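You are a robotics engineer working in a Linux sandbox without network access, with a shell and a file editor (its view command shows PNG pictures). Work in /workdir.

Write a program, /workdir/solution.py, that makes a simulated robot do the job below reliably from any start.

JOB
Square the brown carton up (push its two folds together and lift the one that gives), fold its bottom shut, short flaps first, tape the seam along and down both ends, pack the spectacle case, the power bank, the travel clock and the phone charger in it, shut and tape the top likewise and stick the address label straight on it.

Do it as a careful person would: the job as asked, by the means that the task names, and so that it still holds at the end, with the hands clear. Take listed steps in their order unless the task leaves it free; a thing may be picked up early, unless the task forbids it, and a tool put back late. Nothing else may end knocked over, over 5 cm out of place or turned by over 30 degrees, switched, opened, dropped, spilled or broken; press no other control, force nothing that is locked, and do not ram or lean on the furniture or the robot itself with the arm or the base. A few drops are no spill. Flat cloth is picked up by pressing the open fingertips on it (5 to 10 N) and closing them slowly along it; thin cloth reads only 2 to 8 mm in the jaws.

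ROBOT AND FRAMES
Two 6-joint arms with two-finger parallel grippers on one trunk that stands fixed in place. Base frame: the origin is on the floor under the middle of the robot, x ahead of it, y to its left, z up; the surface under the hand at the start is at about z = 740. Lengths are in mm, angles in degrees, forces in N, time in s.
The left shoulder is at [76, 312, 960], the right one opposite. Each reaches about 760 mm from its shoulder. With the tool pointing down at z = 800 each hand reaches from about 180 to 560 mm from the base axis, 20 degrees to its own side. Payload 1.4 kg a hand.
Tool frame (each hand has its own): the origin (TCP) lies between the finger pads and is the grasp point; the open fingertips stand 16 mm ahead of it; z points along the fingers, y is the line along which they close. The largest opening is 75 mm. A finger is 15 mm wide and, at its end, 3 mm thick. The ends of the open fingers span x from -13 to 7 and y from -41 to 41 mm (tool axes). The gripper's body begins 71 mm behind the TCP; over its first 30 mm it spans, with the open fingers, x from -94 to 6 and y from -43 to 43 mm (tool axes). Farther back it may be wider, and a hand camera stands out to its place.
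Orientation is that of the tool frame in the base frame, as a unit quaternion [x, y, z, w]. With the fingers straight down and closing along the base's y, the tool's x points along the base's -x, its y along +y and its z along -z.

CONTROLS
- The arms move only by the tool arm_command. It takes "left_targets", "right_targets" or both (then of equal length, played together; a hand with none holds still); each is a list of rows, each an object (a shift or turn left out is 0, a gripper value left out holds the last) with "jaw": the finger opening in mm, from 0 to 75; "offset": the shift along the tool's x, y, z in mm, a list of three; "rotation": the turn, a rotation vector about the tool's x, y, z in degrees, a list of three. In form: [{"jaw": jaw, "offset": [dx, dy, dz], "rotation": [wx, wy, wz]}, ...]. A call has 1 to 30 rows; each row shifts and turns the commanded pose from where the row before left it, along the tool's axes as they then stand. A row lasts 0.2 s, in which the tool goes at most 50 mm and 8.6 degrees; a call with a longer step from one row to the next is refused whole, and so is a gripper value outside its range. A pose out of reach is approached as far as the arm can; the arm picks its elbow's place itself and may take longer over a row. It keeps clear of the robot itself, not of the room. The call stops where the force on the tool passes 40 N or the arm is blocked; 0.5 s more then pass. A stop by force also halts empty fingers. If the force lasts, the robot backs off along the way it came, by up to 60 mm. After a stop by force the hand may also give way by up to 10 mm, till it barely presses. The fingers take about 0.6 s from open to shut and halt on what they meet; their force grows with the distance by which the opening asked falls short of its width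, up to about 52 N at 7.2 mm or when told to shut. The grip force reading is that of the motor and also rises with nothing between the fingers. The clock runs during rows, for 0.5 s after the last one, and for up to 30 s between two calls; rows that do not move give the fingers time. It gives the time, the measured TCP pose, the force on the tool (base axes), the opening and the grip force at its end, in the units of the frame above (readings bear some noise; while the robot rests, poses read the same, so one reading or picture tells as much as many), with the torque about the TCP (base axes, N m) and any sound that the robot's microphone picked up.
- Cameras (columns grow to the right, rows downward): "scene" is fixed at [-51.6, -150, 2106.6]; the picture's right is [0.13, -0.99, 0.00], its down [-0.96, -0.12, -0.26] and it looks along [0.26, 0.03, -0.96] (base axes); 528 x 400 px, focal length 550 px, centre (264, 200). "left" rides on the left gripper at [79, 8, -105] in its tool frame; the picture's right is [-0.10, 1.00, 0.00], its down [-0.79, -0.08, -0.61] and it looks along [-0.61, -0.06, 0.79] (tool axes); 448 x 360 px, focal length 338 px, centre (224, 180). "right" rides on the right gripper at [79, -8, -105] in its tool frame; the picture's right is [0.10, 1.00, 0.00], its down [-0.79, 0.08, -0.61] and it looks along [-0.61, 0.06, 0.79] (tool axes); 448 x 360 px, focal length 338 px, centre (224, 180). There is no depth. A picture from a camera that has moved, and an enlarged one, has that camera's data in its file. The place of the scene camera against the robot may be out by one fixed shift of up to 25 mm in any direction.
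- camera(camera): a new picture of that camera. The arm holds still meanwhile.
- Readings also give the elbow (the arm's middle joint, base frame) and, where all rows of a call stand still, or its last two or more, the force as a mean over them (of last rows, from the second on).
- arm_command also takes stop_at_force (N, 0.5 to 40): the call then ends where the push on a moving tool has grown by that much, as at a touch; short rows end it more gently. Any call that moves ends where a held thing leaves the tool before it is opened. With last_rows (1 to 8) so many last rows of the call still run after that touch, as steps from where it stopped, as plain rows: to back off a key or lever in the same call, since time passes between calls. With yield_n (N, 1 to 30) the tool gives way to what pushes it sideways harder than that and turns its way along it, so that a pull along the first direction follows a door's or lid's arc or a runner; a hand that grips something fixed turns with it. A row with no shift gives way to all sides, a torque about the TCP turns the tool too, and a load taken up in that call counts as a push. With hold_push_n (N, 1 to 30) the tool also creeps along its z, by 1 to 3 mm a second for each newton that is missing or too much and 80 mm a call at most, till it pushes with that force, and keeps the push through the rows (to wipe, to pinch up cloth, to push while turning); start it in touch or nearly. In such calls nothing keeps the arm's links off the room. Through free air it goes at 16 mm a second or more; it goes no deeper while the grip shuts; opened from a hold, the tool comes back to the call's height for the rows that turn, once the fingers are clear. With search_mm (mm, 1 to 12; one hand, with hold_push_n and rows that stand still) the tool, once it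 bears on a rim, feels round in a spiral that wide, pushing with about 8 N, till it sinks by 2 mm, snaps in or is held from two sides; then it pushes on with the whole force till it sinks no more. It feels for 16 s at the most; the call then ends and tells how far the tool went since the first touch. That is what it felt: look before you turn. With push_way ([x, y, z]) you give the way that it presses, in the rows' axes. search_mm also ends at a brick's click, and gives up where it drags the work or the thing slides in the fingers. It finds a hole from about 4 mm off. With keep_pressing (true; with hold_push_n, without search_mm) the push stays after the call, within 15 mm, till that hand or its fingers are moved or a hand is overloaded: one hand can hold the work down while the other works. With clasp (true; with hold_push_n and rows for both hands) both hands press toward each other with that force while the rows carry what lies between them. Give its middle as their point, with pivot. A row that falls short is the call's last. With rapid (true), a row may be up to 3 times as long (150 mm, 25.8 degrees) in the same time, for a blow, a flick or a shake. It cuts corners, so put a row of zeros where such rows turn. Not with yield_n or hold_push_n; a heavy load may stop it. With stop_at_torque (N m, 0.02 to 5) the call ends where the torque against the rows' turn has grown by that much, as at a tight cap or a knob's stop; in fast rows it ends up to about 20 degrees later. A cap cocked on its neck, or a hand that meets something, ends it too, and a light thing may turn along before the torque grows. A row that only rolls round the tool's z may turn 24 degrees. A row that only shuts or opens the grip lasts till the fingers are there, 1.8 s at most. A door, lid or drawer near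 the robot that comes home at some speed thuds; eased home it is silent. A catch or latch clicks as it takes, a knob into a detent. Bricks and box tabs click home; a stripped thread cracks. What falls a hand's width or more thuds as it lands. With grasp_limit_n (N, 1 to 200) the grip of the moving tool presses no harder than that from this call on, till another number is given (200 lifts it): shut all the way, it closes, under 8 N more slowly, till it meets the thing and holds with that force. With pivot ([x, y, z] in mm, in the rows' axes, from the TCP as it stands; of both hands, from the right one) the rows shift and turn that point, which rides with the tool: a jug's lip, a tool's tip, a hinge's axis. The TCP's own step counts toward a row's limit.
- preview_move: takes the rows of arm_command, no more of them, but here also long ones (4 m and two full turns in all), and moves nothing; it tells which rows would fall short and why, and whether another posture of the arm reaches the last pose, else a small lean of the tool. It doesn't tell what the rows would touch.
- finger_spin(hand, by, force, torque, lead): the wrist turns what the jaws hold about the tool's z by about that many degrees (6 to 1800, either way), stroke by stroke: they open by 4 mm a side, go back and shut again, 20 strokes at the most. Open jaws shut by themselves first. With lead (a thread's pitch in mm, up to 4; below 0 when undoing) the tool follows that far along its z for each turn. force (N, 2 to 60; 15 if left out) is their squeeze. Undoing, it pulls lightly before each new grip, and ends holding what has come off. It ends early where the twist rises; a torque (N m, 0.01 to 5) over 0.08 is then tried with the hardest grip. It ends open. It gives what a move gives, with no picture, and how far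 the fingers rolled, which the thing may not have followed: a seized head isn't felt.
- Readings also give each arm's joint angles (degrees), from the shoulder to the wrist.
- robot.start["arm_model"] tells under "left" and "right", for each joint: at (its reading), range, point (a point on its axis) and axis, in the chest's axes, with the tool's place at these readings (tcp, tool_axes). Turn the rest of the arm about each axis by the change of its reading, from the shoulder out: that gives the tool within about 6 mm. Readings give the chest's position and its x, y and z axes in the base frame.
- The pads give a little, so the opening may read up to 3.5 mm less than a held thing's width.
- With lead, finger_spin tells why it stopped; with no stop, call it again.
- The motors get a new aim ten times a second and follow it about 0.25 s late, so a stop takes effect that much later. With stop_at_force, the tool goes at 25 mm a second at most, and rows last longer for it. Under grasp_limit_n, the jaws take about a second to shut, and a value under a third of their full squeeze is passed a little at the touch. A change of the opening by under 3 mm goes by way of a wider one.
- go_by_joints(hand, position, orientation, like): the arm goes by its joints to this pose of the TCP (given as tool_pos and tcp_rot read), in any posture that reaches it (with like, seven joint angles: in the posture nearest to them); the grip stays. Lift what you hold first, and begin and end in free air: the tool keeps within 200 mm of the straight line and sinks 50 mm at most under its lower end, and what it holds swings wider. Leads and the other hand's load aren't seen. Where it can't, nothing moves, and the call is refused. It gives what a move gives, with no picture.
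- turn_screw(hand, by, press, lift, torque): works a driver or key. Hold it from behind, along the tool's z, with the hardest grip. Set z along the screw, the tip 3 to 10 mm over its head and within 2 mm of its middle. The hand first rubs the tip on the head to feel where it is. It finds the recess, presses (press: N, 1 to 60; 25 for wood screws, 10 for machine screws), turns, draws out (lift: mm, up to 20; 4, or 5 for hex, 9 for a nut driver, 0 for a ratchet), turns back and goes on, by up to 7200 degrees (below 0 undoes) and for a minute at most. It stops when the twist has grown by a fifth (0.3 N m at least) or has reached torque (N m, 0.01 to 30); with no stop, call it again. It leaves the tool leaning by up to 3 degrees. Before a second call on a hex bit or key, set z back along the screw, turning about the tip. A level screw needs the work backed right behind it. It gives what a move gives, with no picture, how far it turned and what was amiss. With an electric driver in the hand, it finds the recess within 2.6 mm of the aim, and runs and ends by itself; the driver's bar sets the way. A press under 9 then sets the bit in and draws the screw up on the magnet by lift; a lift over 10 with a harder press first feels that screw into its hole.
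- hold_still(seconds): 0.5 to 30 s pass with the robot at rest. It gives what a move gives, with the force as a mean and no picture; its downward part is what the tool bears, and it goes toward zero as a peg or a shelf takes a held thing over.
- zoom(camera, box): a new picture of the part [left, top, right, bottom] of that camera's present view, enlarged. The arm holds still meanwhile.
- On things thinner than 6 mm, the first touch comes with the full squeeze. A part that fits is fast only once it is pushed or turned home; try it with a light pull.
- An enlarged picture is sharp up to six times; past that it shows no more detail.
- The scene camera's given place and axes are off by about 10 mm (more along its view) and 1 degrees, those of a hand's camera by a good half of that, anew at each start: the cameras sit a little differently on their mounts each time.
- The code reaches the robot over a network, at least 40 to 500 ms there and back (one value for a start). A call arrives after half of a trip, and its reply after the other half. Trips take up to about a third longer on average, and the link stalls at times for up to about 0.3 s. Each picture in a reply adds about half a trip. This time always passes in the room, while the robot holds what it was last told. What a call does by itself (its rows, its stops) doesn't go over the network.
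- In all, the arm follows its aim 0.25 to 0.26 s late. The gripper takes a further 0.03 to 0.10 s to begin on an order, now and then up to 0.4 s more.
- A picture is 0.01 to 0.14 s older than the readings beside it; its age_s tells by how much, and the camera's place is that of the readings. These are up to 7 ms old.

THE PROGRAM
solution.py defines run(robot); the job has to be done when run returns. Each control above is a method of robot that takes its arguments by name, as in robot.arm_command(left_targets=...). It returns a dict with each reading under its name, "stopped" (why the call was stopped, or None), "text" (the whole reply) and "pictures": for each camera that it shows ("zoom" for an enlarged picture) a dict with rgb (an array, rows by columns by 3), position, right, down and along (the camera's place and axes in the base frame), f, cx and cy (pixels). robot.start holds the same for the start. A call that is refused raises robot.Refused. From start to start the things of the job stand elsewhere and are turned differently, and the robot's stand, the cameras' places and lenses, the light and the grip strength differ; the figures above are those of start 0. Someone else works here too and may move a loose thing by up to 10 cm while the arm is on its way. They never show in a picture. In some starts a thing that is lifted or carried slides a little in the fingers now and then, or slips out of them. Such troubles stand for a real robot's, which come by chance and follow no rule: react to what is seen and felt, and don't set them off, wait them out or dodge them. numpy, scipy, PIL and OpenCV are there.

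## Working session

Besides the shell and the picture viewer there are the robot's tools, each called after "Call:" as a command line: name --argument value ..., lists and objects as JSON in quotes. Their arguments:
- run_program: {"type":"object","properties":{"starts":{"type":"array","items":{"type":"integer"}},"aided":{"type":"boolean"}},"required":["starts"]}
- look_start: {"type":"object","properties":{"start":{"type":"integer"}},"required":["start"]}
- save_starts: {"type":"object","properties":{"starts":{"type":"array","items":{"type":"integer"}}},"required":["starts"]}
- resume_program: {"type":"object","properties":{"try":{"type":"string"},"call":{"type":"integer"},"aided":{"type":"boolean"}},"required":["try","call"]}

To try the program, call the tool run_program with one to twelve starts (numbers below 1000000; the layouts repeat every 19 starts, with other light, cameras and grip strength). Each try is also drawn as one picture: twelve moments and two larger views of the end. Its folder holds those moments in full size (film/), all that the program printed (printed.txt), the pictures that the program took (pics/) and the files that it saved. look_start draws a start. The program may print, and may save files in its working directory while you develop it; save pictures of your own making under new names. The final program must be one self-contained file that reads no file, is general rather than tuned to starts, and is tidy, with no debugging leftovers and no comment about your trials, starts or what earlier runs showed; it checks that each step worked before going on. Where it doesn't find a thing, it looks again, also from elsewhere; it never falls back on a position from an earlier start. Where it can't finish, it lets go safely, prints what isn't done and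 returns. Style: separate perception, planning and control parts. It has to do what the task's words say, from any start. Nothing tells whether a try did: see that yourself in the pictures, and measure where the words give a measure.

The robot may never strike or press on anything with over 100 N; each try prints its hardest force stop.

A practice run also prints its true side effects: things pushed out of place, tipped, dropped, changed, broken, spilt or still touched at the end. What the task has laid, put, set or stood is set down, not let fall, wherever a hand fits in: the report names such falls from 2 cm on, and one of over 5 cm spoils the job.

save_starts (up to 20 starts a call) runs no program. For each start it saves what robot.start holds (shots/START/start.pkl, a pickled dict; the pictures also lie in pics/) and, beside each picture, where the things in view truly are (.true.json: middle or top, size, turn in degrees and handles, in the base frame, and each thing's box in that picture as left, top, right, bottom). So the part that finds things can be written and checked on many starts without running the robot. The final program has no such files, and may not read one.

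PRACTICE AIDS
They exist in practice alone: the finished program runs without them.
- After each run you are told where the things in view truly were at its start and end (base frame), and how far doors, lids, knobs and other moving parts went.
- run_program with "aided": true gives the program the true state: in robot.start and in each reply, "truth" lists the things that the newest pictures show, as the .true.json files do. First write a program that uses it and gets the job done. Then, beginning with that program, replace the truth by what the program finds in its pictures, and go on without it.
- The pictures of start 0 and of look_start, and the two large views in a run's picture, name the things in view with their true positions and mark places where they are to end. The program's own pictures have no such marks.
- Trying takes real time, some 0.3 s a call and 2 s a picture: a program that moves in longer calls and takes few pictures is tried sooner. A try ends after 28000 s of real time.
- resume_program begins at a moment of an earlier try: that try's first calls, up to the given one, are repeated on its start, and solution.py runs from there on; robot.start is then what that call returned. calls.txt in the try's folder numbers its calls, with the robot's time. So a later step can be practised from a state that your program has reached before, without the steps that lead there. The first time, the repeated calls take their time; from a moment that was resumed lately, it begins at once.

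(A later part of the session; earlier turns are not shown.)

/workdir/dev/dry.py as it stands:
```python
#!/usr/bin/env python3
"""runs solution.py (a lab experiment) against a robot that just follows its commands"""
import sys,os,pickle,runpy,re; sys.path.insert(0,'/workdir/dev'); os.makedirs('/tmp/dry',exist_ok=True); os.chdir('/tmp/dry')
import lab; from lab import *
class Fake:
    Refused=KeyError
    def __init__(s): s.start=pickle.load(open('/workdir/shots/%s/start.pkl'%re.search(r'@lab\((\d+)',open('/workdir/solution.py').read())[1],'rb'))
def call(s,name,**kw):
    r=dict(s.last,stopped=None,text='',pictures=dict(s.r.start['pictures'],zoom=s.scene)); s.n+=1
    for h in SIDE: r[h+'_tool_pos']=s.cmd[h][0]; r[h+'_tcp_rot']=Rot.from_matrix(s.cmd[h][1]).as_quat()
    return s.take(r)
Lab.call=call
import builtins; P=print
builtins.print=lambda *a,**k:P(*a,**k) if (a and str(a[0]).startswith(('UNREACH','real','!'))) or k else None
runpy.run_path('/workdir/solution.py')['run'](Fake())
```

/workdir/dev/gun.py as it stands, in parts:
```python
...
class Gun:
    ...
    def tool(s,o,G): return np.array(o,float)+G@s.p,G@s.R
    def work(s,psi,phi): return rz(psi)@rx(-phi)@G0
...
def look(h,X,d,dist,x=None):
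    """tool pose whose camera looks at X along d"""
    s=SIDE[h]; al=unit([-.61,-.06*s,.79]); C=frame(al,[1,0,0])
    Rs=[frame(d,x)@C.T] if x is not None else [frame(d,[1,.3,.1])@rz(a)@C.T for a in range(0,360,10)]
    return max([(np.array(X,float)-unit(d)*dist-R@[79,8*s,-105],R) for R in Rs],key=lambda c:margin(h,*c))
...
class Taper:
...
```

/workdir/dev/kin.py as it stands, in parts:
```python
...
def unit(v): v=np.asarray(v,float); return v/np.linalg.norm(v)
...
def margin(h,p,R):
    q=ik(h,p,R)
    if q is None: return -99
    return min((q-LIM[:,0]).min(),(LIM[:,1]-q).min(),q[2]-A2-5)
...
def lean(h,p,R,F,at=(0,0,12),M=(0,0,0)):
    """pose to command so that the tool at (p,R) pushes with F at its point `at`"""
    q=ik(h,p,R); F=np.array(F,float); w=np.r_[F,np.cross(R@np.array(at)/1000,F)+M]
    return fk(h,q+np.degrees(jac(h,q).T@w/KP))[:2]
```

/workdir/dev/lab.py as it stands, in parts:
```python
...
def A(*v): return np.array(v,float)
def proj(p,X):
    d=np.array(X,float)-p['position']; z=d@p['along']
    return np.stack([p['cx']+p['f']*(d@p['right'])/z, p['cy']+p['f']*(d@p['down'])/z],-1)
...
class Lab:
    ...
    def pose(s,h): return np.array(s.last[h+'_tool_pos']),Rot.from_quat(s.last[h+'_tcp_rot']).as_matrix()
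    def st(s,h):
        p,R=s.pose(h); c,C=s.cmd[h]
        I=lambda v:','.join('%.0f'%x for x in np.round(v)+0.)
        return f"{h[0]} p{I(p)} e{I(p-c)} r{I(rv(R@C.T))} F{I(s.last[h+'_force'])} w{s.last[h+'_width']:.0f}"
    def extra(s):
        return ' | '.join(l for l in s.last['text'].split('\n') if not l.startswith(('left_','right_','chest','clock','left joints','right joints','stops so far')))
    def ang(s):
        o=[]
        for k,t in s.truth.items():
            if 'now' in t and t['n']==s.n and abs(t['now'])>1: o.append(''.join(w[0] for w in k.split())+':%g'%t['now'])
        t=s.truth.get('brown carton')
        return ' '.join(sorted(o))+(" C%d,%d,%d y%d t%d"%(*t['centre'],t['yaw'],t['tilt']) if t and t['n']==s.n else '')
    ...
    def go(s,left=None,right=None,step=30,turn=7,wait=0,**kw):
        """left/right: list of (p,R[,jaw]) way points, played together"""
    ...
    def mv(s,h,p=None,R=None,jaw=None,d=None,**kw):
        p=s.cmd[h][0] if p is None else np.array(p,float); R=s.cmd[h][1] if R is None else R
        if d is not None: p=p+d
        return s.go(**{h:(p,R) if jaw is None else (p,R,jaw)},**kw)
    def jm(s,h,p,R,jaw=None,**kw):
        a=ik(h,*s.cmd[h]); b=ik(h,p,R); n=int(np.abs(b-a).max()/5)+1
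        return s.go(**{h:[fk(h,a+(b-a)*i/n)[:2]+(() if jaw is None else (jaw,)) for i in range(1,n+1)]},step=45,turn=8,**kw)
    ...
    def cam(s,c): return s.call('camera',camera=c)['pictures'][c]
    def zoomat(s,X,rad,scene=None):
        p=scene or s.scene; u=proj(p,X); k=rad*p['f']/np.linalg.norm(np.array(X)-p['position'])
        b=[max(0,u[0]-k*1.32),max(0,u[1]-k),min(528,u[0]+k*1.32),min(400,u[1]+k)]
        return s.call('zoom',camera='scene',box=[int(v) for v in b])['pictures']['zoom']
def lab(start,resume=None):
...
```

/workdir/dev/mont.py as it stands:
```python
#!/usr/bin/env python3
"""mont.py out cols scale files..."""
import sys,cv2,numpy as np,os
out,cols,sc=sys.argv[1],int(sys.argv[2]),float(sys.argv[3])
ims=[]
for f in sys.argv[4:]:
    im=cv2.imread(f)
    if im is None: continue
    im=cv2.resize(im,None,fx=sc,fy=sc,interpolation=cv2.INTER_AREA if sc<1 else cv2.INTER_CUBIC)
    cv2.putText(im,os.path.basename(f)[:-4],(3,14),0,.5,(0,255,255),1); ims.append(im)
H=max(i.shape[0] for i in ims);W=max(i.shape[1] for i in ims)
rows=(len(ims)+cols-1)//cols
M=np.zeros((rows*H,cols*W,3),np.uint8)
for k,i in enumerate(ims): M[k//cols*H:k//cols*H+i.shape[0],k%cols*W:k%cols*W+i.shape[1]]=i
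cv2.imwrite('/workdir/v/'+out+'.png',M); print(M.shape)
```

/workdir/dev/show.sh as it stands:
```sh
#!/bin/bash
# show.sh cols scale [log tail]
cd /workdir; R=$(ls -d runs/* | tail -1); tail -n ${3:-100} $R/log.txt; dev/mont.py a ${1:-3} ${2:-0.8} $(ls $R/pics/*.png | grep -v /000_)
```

View /workdir/v/b.png

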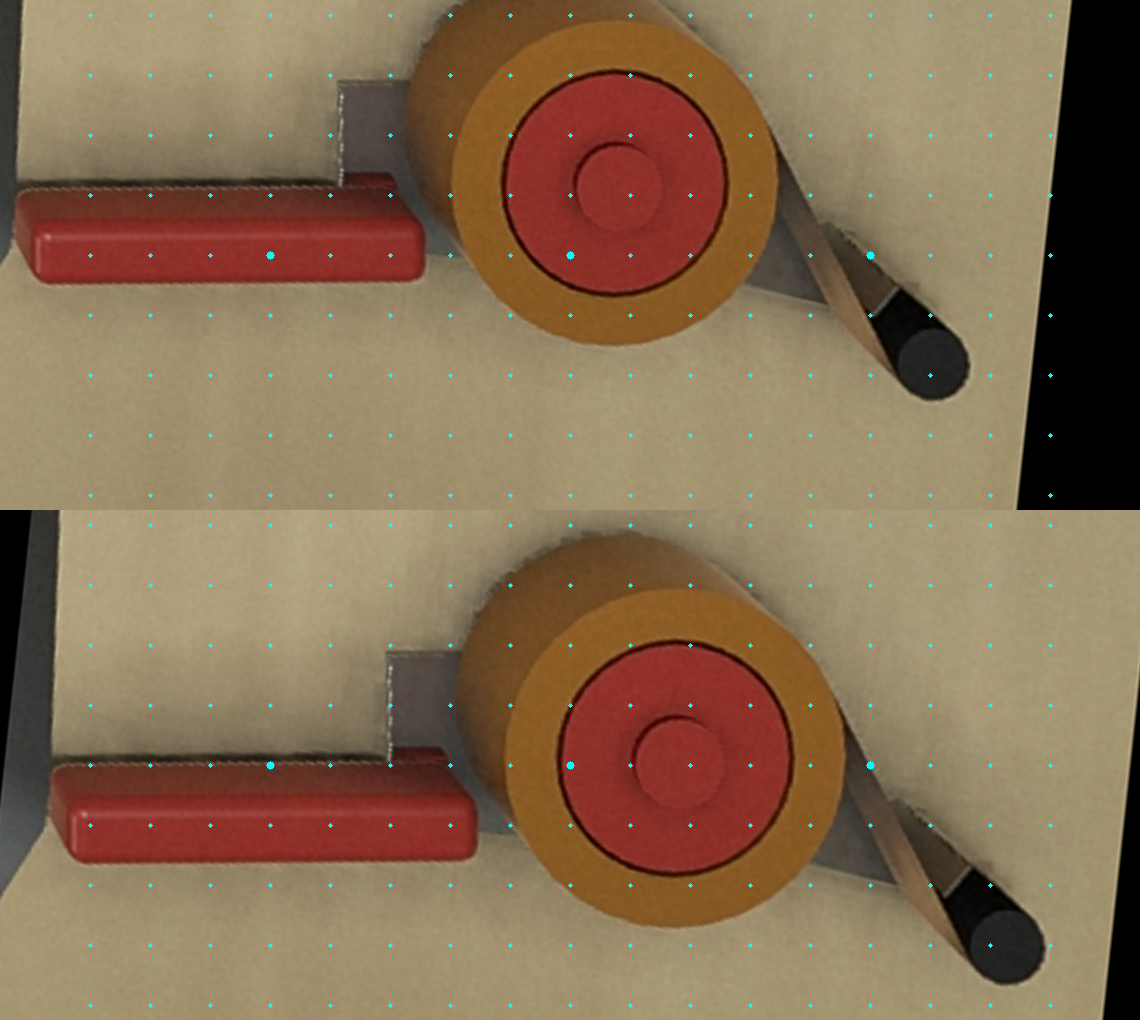

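View /workdir/v/a.png

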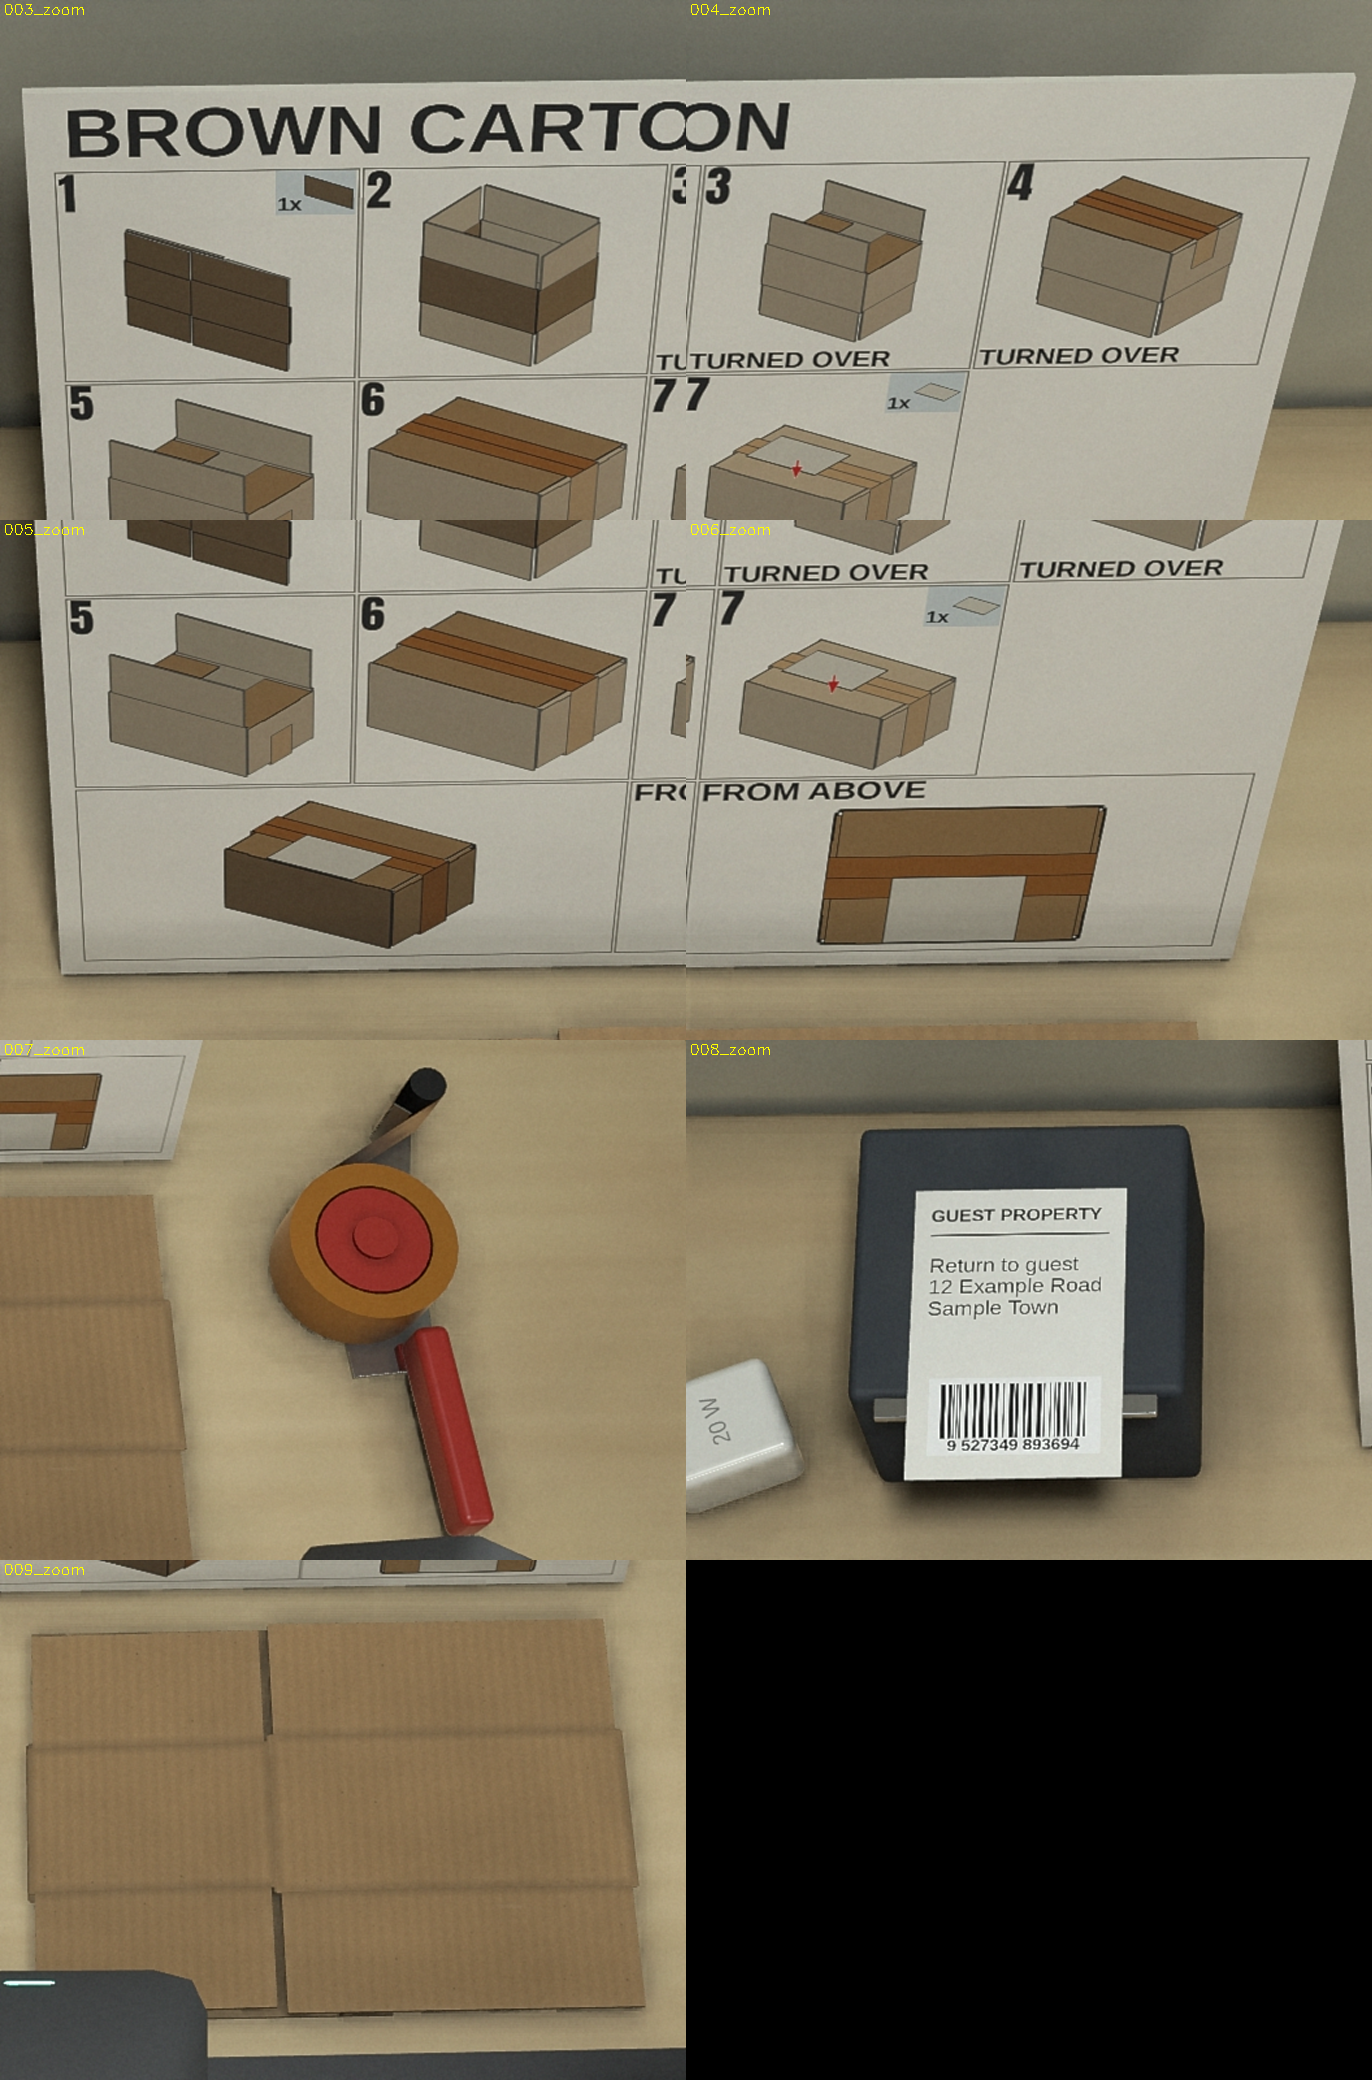

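```bash
cd /workdir/dev; cat > geo.py <<'EOF'
from gun import *
def hand(h,w=0):
    S=[]
    for s in(-1,1):
        S+=[(x,s*(w/2+t),z,r) for x,z,t,r in((2,11,1,5),(-3,-2,1,9),(-6,-18,2,13),(-25,-28,3,13),(-8,-42,5,16),(-38,-45,5,18),(-70,-52,4,18))]
    S+=[(x,y,-69,17) for x in(-78,-44,-10) for y in(-27,0,27)]+[(-44,0,-100,31),(-44,0,-130,31),(-44,0,-166,38),(0,0,-115,15),(35,0,-115,15),(75,8*SIDE[h],-112,22)]
    return np.array(S,float)
GUN=np.array([(0,0,z,13) for z in(-15,0,15)]+[(-106,60,0,60),(-35,15,0,28)]+[(x,32,0,17) for x in range(-170,-296,-22)]+[(-160,65,-26,15)],float)
def arm(h,q,w=0,g=None):
    p,R,(sh,el,w0,wr)=fk(h,q); S=hand(h,w)
    if g is not None: S=np.vstack([S,np.c_[(GUN[:,:3]-g.p)@g.R,GUN[:,3]]])
    S[:,:3]=S[:,:3]@R.T+p
    d=unit(w0-el); n=unit(np.cross(np.cross(d,[0,0,1]),d)); k=el+n*58+d*14
    return np.vstack([S,[[*(sh+(el-sh)*t),40] for t in np.linspace(0,1,7)],[[*(k+(w0-k)*t),36] for t in np.linspace(.1,1,7)]])
def gap(a,b): return (np.linalg.norm(a[:,None,:3]-b[None,:,:3],axis=2)-a[:,None,3]-b[None,:,3]).min()
if __name__=='__main__':
  for tau in(0,15):
    g=Gun(tau,-198,0)
    for top,phi in((918,90),(918,75),(844,65)):
      for cy in(-120,-180,-240):
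        cx=405; Q=[ik('right',*g.tool((cx,cy+y,top+z),g.work(0,f))) for y,z,f in((105,12,phi+10),(126,0,phi+10),(126,-50,phi))]
        if any(q is None for q in Q): print('unreach'); continue
        B=np.vstack([arm('right',q,24,g) for q in Q]); best=[]
        for dx in(-55,0,55):
          for dy in(0,40,70):
            for tilt in(0,15,30,45):
              for az in(-90,-50,-10):
                for roll in range(0,360,45):
                    R=rz(az)@ry(-tilt)@rz(roll)@DOWN; p=A(cx+dx,cy+dy,top)-R[:,2]*16
                    if margin('left',p,R)>6: best.append((round(gap(arm('left',ik('left',p,R)),B)),dx,dy,tilt,az,roll))
        print(tau,top,phi,cy,Q[0],Q[2],sorted(best)[-2:])
EOF
python3 geo.py; ./mont.py a 4 0.7 ../runs/036_start9/pics/*zoom.png
```

```text
0 918 90 -120 [  71.3   70.4   64.9  -45.3  161.3 -102.2] [ 71.9  78.3  52.9 -41.2 161.9 -92.2] [(59, 55, 0, 45, -10, 0), (63, -55, 0, 30, -50, 0)]
0 918 90 -180 [  69.1   59.6   88.8  -58.4  159.1 -102.2] [ 69.9  65.7  80.9 -56.6 159.9 -92.2] [(40, -55, 0, 30, -50, 45), (41, -55, 40, 30, -50, 0)]
0 918 90 -240 [  66.4   51.8  107.1  -68.8  156.4 -102.2] [ 67.3  57.5 100.6 -68.1 157.3 -92.2] [(24, 0, 0, 45, -50, 45), (26, -55, 0, 45, -90, 45)]
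0 918 75 -120 [ 71.2  61.1  68.  -39.  161.2 -87.2] [ 71.4  65.6  64.  -39.7 161.4 -77.2] [(46, -55, 0, 30, -50, 0), (54, -55, 0, 30, -50, 45)]
0 918 75 -180 [ 68.9  49.6  91.1 -50.6 158.9 -87.2] [ 69.3  53.9  88.3 -52.2 159.3 -77.2] [(31, -55, 40, 30, -50, 0), (31, 0, 0, 45, -50, 0)]
0 918 75 -240 [ 66.1  40.5 109.1 -59.5 156.1 -87.2] [ 66.6  45.1 106.8 -61.9 156.6 -77.2] [(25, -55, 0, 45, -90, 45), (25, -55, 40, 30, -50, 45)]
0 844 65 -120 [ 70.7  62.6  73.5 -46.1 160.7 -77.2] [ 70.8  66.3  72.1 -48.4 160.8 -67.2] [(45, -55, 40, 15, -50, 0), (47, -55, 0, 30, -90, 45)]
0 844 65 -180 [ 68.4  52.4  95.1 -57.5 158.4 -77.2] [ 68.5  56.4  94.  -60.4 158.5 -67.2] [(28, -55, 40, 15, -50, 45), (31, 0, 0, 30, -50, 45)]
0 844 65 -240 [ 65.4  44.4 112.5 -66.9 155.4 -77.2] [ 65.5  49.  111.5 -70.4 155.5 -67.2] [(15, -55, 40, 30, -90, 45), (16, 0, 0, 45, -50, 45)]
unreach
15 918 90 -180 [  69.    75.8   64.4  -76.5  172.9 -127.9] [ 69.7  76.6  59.  -51.8 174.7 -98.2] [(55, 0, 0, 30, -50, 270), (62, -55, 0, 30, -50, 270)]
15 918 90 -240 [  66.4   64.    89.6  -83.1  170.6 -121.1] [ 67.4  65.1  84.6 -64.  172.3 -96.4] [(30, -55, 70, 30, -50, 0), (38, -55, 40, 30, -50, 45)]
unreach
15 918 75 -180 [ 68.8  57.3  72.8 -33.5 173.8 -80.7] [ 69.1  59.7  65.1  -7.  172.9 -50. ] [(30, -55, 40, 30, -50, 45), (30, -55, 70, 30, -50, 0)]
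15 918 75 -240 [ 66.3  46.6  94.5 -46.4 171.2 -82.6] [ 66.6  48.   90.3 -27.5 170.7 -57.2] [(13, 0, 0, 45, -50, 45), (14, 0, 0, 45, -90, 315)]
unreach
15 844 65 -180 [ 68.3  56.4  75.6 -16.9 172.2 -52.8] [ 68.3  58.5  72.5  -4.6 170.3 -31.9] [(15, -55, 40, 30, -50, 45), (16, 0, 0, 45, -50, 45)]
15 844 65 -240 [ 65.6  46.4  97.5 -35.1 169.7 -59.2] [ 65.6  47.9  96.  -25.  168.  -39.6] [(5, -55, 0, 45, -90, 45), (7, 0, 0, 45, -90, 315)]
(560, 1480, 3)
```

View /workdir/v/a.png

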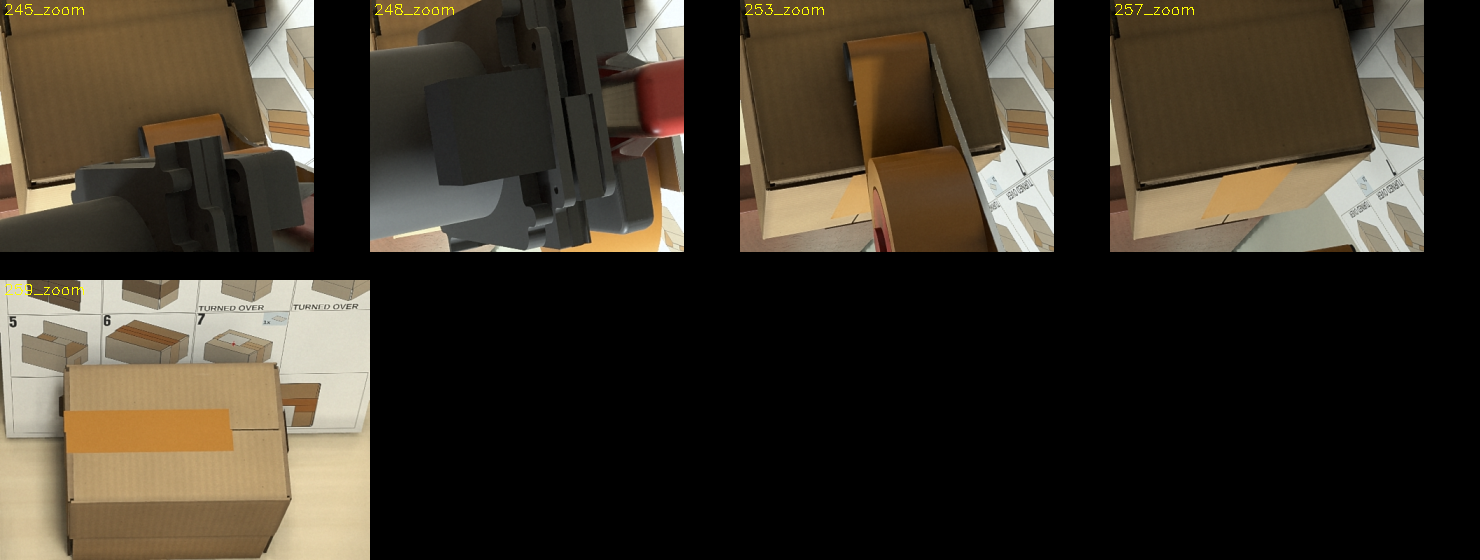

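```bash
cd /workdir/dev; python3 - <<'EOF'
s=open('geo.py').read()
s=s[:s.index("if __name__")]+'''
def boxgap(S,c,R,half):
    d=np.abs((S[:,:3]-c)@R)-half
    return (np.linalg.norm(np.maximum(d,0),axis=1)+np.minimum(d.max(1),0)-S[:,3]).min()
def world(L):
    B=[(A(600,0,640),np.eye(3),A(600,1500,100)),(A(-50,0,871),np.eye(3),A(200,450,22)),(A(0,0,1200),np.eye(3),A(90,90,400))]
    for k,t in L.truth.items():
        if k in('spectacle case','power bank','travel clock','phone charger','label feeder'): B.append((A(*t['centre']),rz(t['yaw']),A(*t['size'])/2))
    t=L.truth['carton leaflet']; B.append((A(*t['centre'])+[-34,0,0],rz(t['yaw']+90)@ry(15),A(3,210,148)))
    return B
def plan(L,h,p,R,boxes=(),g=None,m=12,w=0):
    o='left' if h=='right' else 'right'; O=arm(o,ik(o,*L.pose(o)),24,g if o=='right' else None); B=world(L)+list(boxes)
    def cl(q):
        S=arm(h,q,w,g if h=='right' else None); T=S[np.linalg.norm(S[:,:3]-[80,300*SIDE[h],960],axis=1)>100]
        return min([gap(S,O)]+[boxgap(T,*b) for b in B])
    a=ik(h,*L.cmd[h]); b=ik(h,p,R); m=min(m,cl(a)-1,cl(b)-1); print('! clear',round(cl(a)),round(cl(b)),b)
    def ok(a,b): return all(cl(a+(b-a)*t)>m for t in np.linspace(0,1,int(np.abs(b-a).max()/3)+2))
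    rng=np.random.default_rng(0); path=[a,b] if ok(a,b) else None
    for i in range(3000):
        if path: break
        v=np.clip(a+(b-a)*rng.random()+rng.normal(size=6)*(8+i/30),LIM[:,0]+3,LIM[:,1]-3); v[2]=max(v[2],25)
        if cl(v)>m and ok(a,v) and ok(v,b): path=[a,v,b]
    for q in path[1:]: L.jm(h,*fk(h,q)[:2],jaw=None if g and h=='right' else w)
'''
open('geo.py','w').write(s)
EOF
cd ..; cat > solution.py <<'EOF'
import sys; sys.path.insert(0,'/workdir/dev')
from geo import *
@lab(9,('036_start9',189))
def run(L):
    T=Taper(L,(427,-291),0); go=T.go; T.x=-10
    go(222,930,78,(0,-3))
    R=rz(-50)@ry(-30)@rz(45)@DOWN; p=A(385,-140,918)-R[:,2]*16
    plan(L,'left',p+[0,0,30],R,[(A(427,-178,829),np.eye(3),A(79,114,89))],T.g)
    L.go(left=lean('left',p,R,(0,0,-15)),step=8); print(L.st('left'),L.extra())
    go(232,927,78,(-.5,-2)); go(238,918,78,(-1,0)); go(239,905,75,(-1,0)); go(239,890,72,(-2,0)); go(239,875,70,(-3,0)); go(239,860,70,(-4,0));go(239,845,70,(-5,0))
    print(L.ang())
    for y in(239,255,270,290,310,330): go(y,850,70-(y-239)/4)
    L.zoomat((427,-60,900),150)
EOF
dev/dry.py
```

```text
! clear 80 28 [50.3 41.2 56.4 52.4 90.2 45.3]
real 0 calls 204Traceback (most recent call last):
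  File "/workdir/dev/dry.py", line 15, in <module>
    runpy.run_path('/workdir/solution.py')['run'](Fake())
    ~~~~~~~~~~~~~~~~~~~~~~~~~~~~~~~~~~~~~~~~~~~~~^^^^^^^^
  File "/workdir/dev/lab.py", line 97, in run
    try: fn(L)
         ~~^^^
  File "/workdir/solution.py", line 12, in run
    for y in(239,255,270,290,310,330): go(y,850,70-(y-239)/4)
                                       ~~^^^^^^^^^^^^^^^^^^^^
  File "/workdir/dev/gun.py", line 29, in go
    if s.q is not None: s.off=np.clip(s.off+2*(q0-s.q),-BAND,BAND)
                                               ~~^~~~
TypeError: unsupported operand type(s) for -: 'NoneType' and 'float'
```

```bash
cd /workdir; sed -i 's/for y in(239,255,270,290,310,330): go(y,850,70-(y-239)\/4)/for y in(239,250,260,270,285): go(y,850,70-(y-239)\/3)/' solution.py; dev/dry.py
```

```text
! clear 80 28 [50.3 41.2 56.4 52.4 90.2 45.3]
real 0 calls 206
```

Call:
resume_program --try "036_start9" --call 189 --aided true

```text
start 9: the program ran to its end; ended at 405 s after 17 calls; force stops 0; side effects: lost carton front bottom is still touched; lost gun is still touched; picture: runs/037_start9/film.png
truly, at the start (base frame, mm): spectacle case middle [219.0, 194.0, 757.0], turned 149.0 degrees; brown carton inside top [295.0, -145.0, 818.0], turned -90.0 degrees; power bank middle [363.0, 45.0, 751.0], turned 102.0 degrees; travel clock middle [380.0, 220.0, 753.0], turned 115.0 degrees; phone charger middle [497.0, 243.0, 754.0], turned 21.0 degrees; address label middle [510.0, 120.0, 815.0], turned -90.0 degrees; brown carton left bottom flap middle [255.0, -110.0, 748.0], turned to 0.0 degrees (shut 90.0, open 0.0); brown carton left wall middle [340.0, -110.0, 748.0], turned to 2.0 degrees (shut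 90.0, open 0.0); brown carton front bottom flap middle [251.0, -145.0, 742.0], turned to 0.0 degrees (shut 90.0, open 0.0); brown carton left top flap middle [425.0, -110.0, 748.0], turned to 0.0 degrees (shut 90.0, open 0.0); brown carton back wall middle [340.0, -295.0, 751.0], turned to 178.0 degrees (shut 90.0, open 0.0); brown carton back bottom flap middle [251.0, -295.0, 751.0], turned to 0.0 degrees (shut 90.0, open 0.0); brown carton front top flap middle [429.0, -145.0, 742.0], turned to 0.0 degrees (shut 90.0, open 0.0); brown carton back top flap middle [429.0, -295.0, 751.0], turned to 0.0 degrees (shut 90.0, open 0.0); carton leaflet middle [569.0, -210.0, 883.0], turned -90.0 degrees; label feeder middle [536.0, 120.0, 777.0], turned -90.0 degrees
truly, at the end (base frame, mm): brown carton middle [351.0, -187.0, 866.0], turned -91.0 degrees; brown carton inside top [428.0, -188.0, 911.0], turned -91.0 degrees; power bank middle [362.0, 50.0, 751.0], turned 99.0 degrees; address label middle [510.0, 120.0, 815.0], turned -90.0 degrees; brown carton left bottom flap middle [429.0, -113.0, 912.0], turned to 91.8 degrees (shut 90.0, open 0.0); brown carton front bottom flap middle [390.0, -188.0, 917.0], turned to 90.4 degrees (shut 90.0, open 0.0); red tape gun middle [424.0, 79.0, 937.0], turned -86.0 degrees; brown carton left wall middle [429.0, -75.0, 866.0], turned to 90.7 degrees (shut 90.0, open 0.0); brown carton back bottom flap middle [467.0, -186.0, 917.0], turned to 90.2 degrees (shut 90.0, open 0.0); brown carton right bottom flap middle [427.0, -261.0, 911.0], turned to 92.7 degrees (shut 90.0, open 0.0); brown carton back wall middle [505.0, -187.0, 866.0], turned to 89.3 degrees (shut 90.0, open 0.0); brown carton front top flap middle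 [352.0, -187.0, 778.0], turned to 0.4 degrees (shut 90.0, open 0.0); brown carton left top flap middle [429.0, -76.0, 781.0], turned to 0.7 degrees (shut 90.0, open 0.0); brown carton right wall middle [427.0, -299.0, 866.0], turned to 90.7 degrees (shut 90.0, open 0.0); label feeder middle [536.0, 120.0, 777.0], turned -90.0 degrees; brown carton back top flap middle [503.0, -187.0, 778.0], turned to 2.7 degrees (shut 90.0, open 0.0)
truly, parts that move: brown carton left bottom flap turns from 90 (shut) to 0 (open) degrees: 0 at the start, 0 to 92.7 on the way, 91.8 at the end; brown carton left wall turns from 90 (shut) to 0 (open) degrees: 2 at the start, 2 to 90.7 on the way, 90.7 at the end; brown carton front bottom flap turns from 90 (shut) to 0 (open) degrees: 0 at the start, 0 to 90.5 on the way, 90.4 at the end; brown carton left top flap turns from 90 (shut) to 0 (open) degrees: 0 at the start, 0 to 0.7 on the way, 0.7 at the end; brown carton back wall turns from 90 (shut) to 0 (open) degrees: 178 at the start, 89.3 to 178 on the way, 89.3 at the end; brown carton back bottom flap turns from 90 (shut) to 0 (open) degrees: 0 at the start, 0 to 90.5 on the way, 90.2 at the end; brown carton front top flap turns from 90 (shut) to 0 (open) degrees: 0 at the start, 0 to 1.4 on the way, 0.4 at the end; brown carton back top flap turns from 90 (shut) to 0 (open) degrees: 0 at the start, 0 to 2.7 on the way, 2.7 at the end
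190 (222, 930, 78, (0, -3)) [ -2 233 911] true [ 19 238 912] [-80  -5   4] F [ 1  6 -3] [350.0, -181.0] 
! clear 81 28 [50.3 41.2 56.4 52.4 90.2 45.3]
l p375,-118,931 e27,-34,77 r-12,-8,0 F-2,2,16 w0 
194 (232, 927, 78, (-0.5, -2)) [ -8 234 908] true [ 11 236 911] [-83  -3   3] F [-4 -7 -3] [351.0, -181.0] 
195 (238, 918, 78, (-1, 0)) [-15 233 920] true [  3 233 925] [-86  -2   2] F [-4 -6 -3] [351.0, -181.0] 
196 (239, 905, 75, (-1, 0)) [-14 234 909] true [  5 236 910] [-84  -2   2] F [ 2  2 -5] [351.0, -181.0] 
197 (239, 890, 72, (-2, 0)) [-12 233 890] true [  7 236 891] [-80  -3   3] F [ 4 18 -6] [351.0, -181.0] heard: rip
198 (239, 875, 70, (-3, 0)) [-10 234 876] true [  8 236 881] [-79  -4   4] F [ 1  9 -5] [351.0, -181.0] 
199 (239, 860, 70, (-4, 0)) [-12 235 865] true [  5 237 874] [-78  -3   3] F [-2  5 -1] [351.0, -182.0] heard: rip
200 (239, 845, 70, (-5, 0)) [-11 234 846] true [  5 230 863] [-80  -4   4] F [-2  0 -1] [351.0, -187.0] 
bbf:90.3 btf:2.7 bw:89.3 fbf:90.4 lbf:91.8 lw:90.7 C351,-187,866 y-91 t90
201 (239, 850, 70.0, (0, 0)) [-14 230 856] true [  7 244 862] [-75  -3   3] F [-3 -9 -3] [351.0, -187.0] 
202 (250, 850, 66.33333333333333, (0, 0)) [-11 245 856] true [  8 259 849] [-70  -3   2] F [ 0 -4 -5] [351.0, -187.0] 
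203 (260, 850, 63.0, (0, 0)) [-11 248 850] true [  8 254 846] [-72  -3   2] F [ 0 -2 -6] [351.0, -187.0] right hand out of reach, approached as far as the arm can: row 1 (row 1: the arm would meet the other arm; short by 5.0 mm and 1.0 degrees)
204 (270, 850, 59.666666666666664, (0, 0)) [-12 246 852] true [  6 248 850] [-74  -3   2] F [ 0 -2 -4] [351.0, -187.0] right hand out of reach, approached as far as the arm can: row 1 (row 1: the arm would meet the other arm; short by 5.0 mm and 2.0 degrees)
205 (285, 850, 54.666666666666664, (0, 0)) [-12 246 852] true [  6 248 850] [-74  -3   2] F [ 0 -2 -6] [351.0, -187.0] right hand out of reach, approached as far as the arm can: row 1 (row 1: the arm would meet the other arm; short by 7.0 mm and 3.0 degrees)
real 34 calls 206
```

View /workdir/runs/037_start9/film.png

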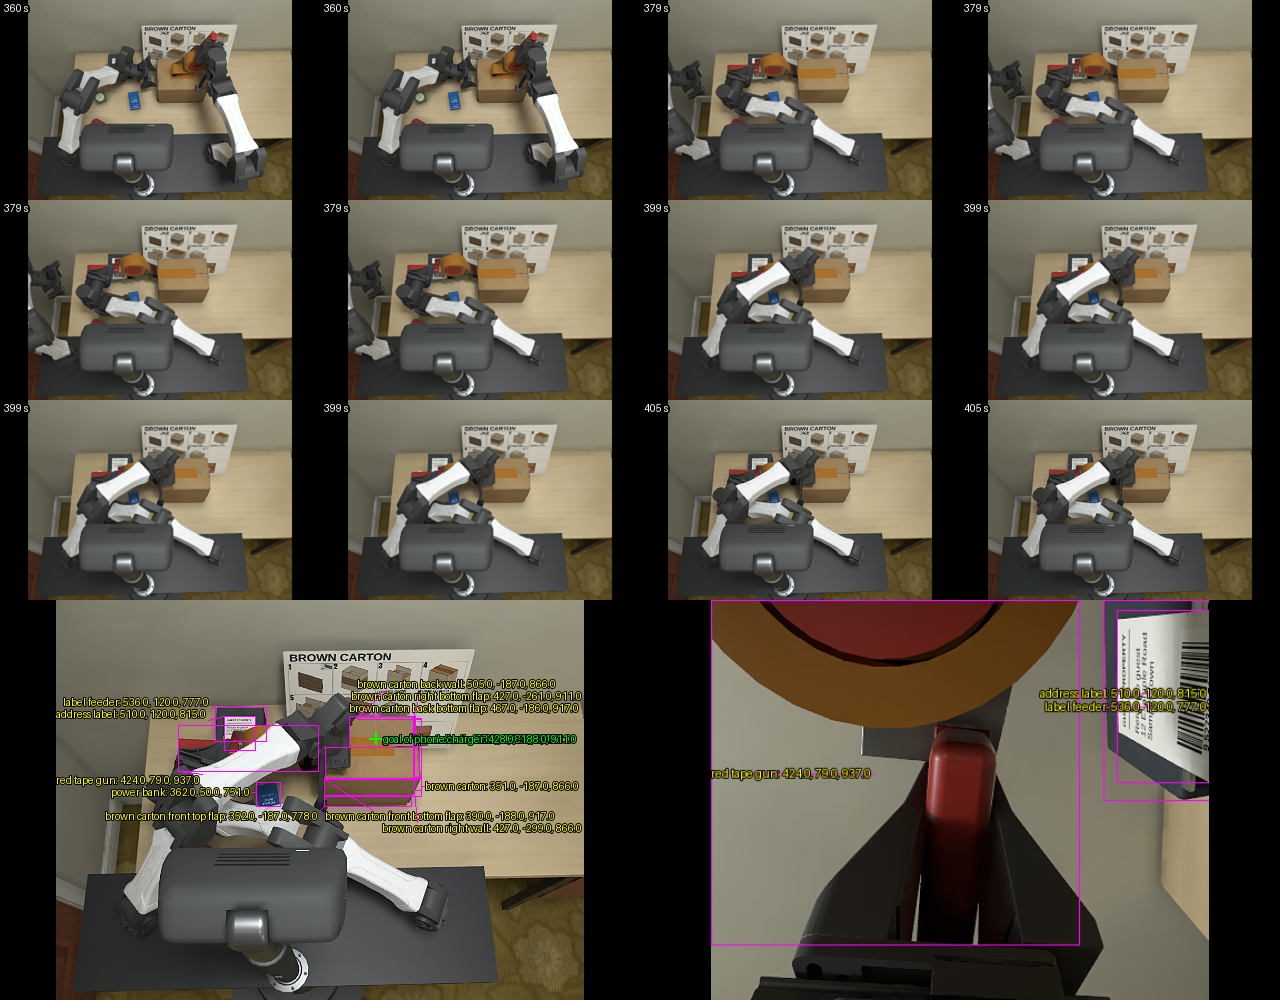

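```bash
cd /workdir; cat > solution.py <<'EOF'
import sys; sys.path.insert(0,'/workdir/dev')
from geo import *
@lab(9,('037_start9',201))
def run(L):
    T=Taper(L,(427,-297),0); go=T.go; T.x=-10
    p,R=L.pose('left'); L.mv('left',p+[0,0,25],R,step=15)
    plan(L,'left',*look('left',(430,-70,890),(.3,-1,-.35),580,(0,0,1)),[(A(427,-178,829),np.eye(3),A(79,114,89))],T.g)
    z=lambda:L.zoomat((427,-30,890),70)
    go(255,856,65); z(); go(275,856,55); z(); go(295,856,45); z(); go(315,856,35); z(); go(335,856,25); z(); go(355,860,15); z(); go(375,900,5); z()
    go(300,1000,0,step=20); go(-100,1030,0,step=25)
    p=L.cam('left'); u=proj(p,(427,-75,890)); L.call('zoom',camera='left',box=[int(v) for v in(u[0]-62,u[1]-50,u[0]+62,u[1]+50)])
EOF
dev/dry.py
```

```text
! clear 22 98 [-38.9  52.6 115.1 139.6  32.4 -34.3]
UNREACH 204 ('left', array([ 308. ,  336.7, 1034.1]), array([-38.9,  52.6, 115.1, 139.6,  32.4, -34.3]))
real 0 calls 223
```

```bash
cd /workdir; sed -i "s/look('left',(430,-70,890),(.3,-1,-.35),580,(0,0,1))/look('left',(430,-70,890),(.2,-1,-.25),580)/" solution.py; dev/dry.py; cat solution.py
```

```text
! clear 22 116 [ -25.9    1.9  101.6   79.6   50.7 -106.6]
real 0 calls 222
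import sys; sys.path.insert(0,'/workdir/dev')
from geo import *
@lab(9,('037_start9',201))
def run(L):
    T=Taper(L,(427,-297),0); go=T.go; T.x=-10
    p,R=L.pose('left'); L.mv('left',p+[0,0,25],R,step=15)
    plan(L,'left',*look('left',(430,-70,890),(.2,-1,-.25),580),[(A(427,-178,829),np.eye(3),A(79,114,89))],T.g)
    z=lambda:L.zoomat((427,-30,890),70)
    go(255,856,65); z(); go(275,856,55); z(); go(295,856,45); z(); go(315,856,35); z(); go(335,856,25); z(); go(355,860,15); z(); go(375,900,5); z()
    go(300,1000,0,step=20); go(-100,1030,0,step=25)
    p=L.cam('left'); u=proj(p,(427,-75,890)); L.call('zoom',camera='left',box=[int(v) for v in(u[0]-62,u[1]-50,u[0]+62,u[1]+50)])
```

Call:
resume_program --try "037_start9" --call 201 --aided true

```text
start 9: the program ran to its end; ended at 430 s after 21 calls; force stops 0; side effects: lost gun is still touched; picture: runs/038_start9/film.png
truly, at the start (base frame, mm): spectacle case middle [219.0, 194.0, 757.0], turned 149.0 degrees; brown carton inside top [295.0, -145.0, 818.0], turned -90.0 degrees; power bank middle [363.0, 45.0, 751.0], turned 102.0 degrees; travel clock middle [380.0, 220.0, 753.0], turned 115.0 degrees; phone charger middle [497.0, 243.0, 754.0], turned 21.0 degrees; address label middle [510.0, 120.0, 815.0], turned -90.0 degrees; brown carton left bottom flap middle [255.0, -110.0, 748.0], turned to 0.0 degrees (shut 90.0, open 0.0); brown carton left wall middle [340.0, -110.0, 748.0], turned to 2.0 degrees (shut 90.0, open 0.0); brown carton front bottom flap middle [251.0, -145.0, 742.0], turned to 0.0 degrees (shut 90.0, open 0.0); brown carton left top flap middle [425.0, -110.0, 748.0], turned to 0.0 degrees (shut 90.0, open 0.0); brown carton back wall middle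 [340.0, -295.0, 751.0], turned to 178.0 degrees (shut 90.0, open 0.0); brown carton back bottom flap middle [251.0, -295.0, 751.0], turned to 0.0 degrees (shut 90.0, open 0.0); brown carton front top flap middle [429.0, -145.0, 742.0], turned to 0.0 degrees (shut 90.0, open 0.0); brown carton back top flap middle [429.0, -295.0, 751.0], turned to 0.0 degrees (shut 90.0, open 0.0); carton leaflet middle [569.0, -210.0, 883.0], turned -90.0 degrees; label feeder middle [536.0, 120.0, 777.0], turned -90.0 degrees
truly, at the end (base frame, mm): brown carton middle [345.0, -182.0, 866.0], turned -92.0 degrees; spectacle case middle [219.0, 194.0, 757.0], turned 149.0 degrees; brown carton inside top [422.0, -185.0, 911.0], turned -92.0 degrees; power bank middle [362.0, 50.0, 751.0], turned 99.0 degrees; travel clock middle [380.0, 220.0, 753.0], turned 115.0 degrees; phone charger middle [497.0, 243.0, 754.0], turned 21.0 degrees; address label middle [510.0, 120.0, 815.0], turned -90.0 degrees; red tape gun middle [409.0, -426.0, 1181.0], turned -63.0 degrees; brown carton right bottom flap middle [419.0, -257.0, 911.0], turned to 92.6 degrees (shut 90.0, open 0.0); brown carton right wall middle [418.0, -295.0, 866.0], turned to 90.7 degrees (shut 90.0, open 0.0); label feeder middle [536.0, 120.0, 777.0], turned -90.0 degrees; brown carton front bottom flap middle [384.0, -183.0, 917.0], turned to 90.4 degrees (shut 90.0, open 0.0); brown carton back bottom flap middle [461.0, -184.0, 917.0], turned to 90.3 degrees (shut 90.0, open 0.0); brown carton back wall middle [499.0, -185.0, 866.0], turned to 89.3 degrees (shut 90.0, open 0.0); brown carton left bottom flap middle [425.0, -110.0, 912.0], turned to 91.7 degrees (shut 90.0, open 0.0)
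truly, parts that move: brown carton left bottom flap turns from 90 (shut) to 0 (open) degrees: 0 at the start, 0 to 91.9 on the way, 91.7 at the end; brown carton left wall turns from 90 (shut) to 0 (open) degrees: 2 at the start, 2 to 90.7 on the way, 90.7 at the end; brown carton front bottom flap turns from 90 (shut) to 0 (open) degrees: 0 at the start, 0 to 90.5 on the way, 90.4 at the end; brown carton left top flap turns from 90 (shut) to 0 (open) degrees: 0 at the start, 0 to 0.7 on the way, 0.7 at the end; brown carton back wall turns from 90 (shut) to 0 (open) degrees: 178 at the start, 89.3 to 178 on the way, 89.3 at the end; brown carton back bottom flap turns from 90 (shut) to 0 (open) degrees: 0 at the start, 0 to 90.4 on the way, 90.3 at the end; brown carton front top flap turns from 90 (shut) to 0 (open) degrees: 0 at the start, 0 to 1.3 on the way, 1.1 at the end; brown carton back top flap turns from 90 (shut) to 0 (open) degrees: 0 at the start, 0 to 2.2 on the way, 1.1 at the end
! clear 22 119 [ -25.9    1.9  101.6   79.6   50.7 -106.6]
205 (255, 856, 65, (0, 0)) [-13 247 848] true [  7 248 845] [-75  -3   3] F [ 1  0 -9] [345.0, -182.0] 
207 (275, 856, 55, (0, 0)) [-10 274 851] true [  4 277 848] [-62  -3   2] F [ 2  7 -6] [345.0, -182.0] 
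209 (295, 856, 45, (0, 0)) [-10 296 849] true [  3 299 844] [-52  -3   2] F [ 3 13 -5] [345.0, -182.0] 
211 (315, 856, 35, (0, 0)) [ -9 315 851] true [  3 316 847] [-42  -3   2] F [ 3 11 -3] [345.0, -182.0] 
213 (335, 856, 25, (0, 0)) [ -9 338 851] true [ -1 337 847] [-32  -2   1] F [ 1  4 -4] [345.0, -182.0] heard: snap
215 (355, 860, 15, (0, 0)) [-10 358 854] true [ -2 358 850] [-21  -2   1] F [ 2  3 -6] [345.0, -182.0] 
217 (375, 900, 5, (0, 0)) [-13 372 886] true [ -7 371 881] [-13  -2   0] F [ 1  2 -7] [345.0, -182.0] 
219 (300, 1000, 0, (0, 0)) [ -9 304 999] true [ -5 306 996] [-6 -2  0] F [ 3  6 -2] [345.0, -182.0] 
220 (-100, 1030, 0, (0, 0)) [ -16  -96 1035] true [ -14  -86 1037] [-3 -2  0] F [ 1  2 -2] [345.0, -182.0] 
real 39 calls 222
```

```bash
cd /workdir
dev/show.sh 3 0.8 0
```

```text
(960, 1266, 3)
```

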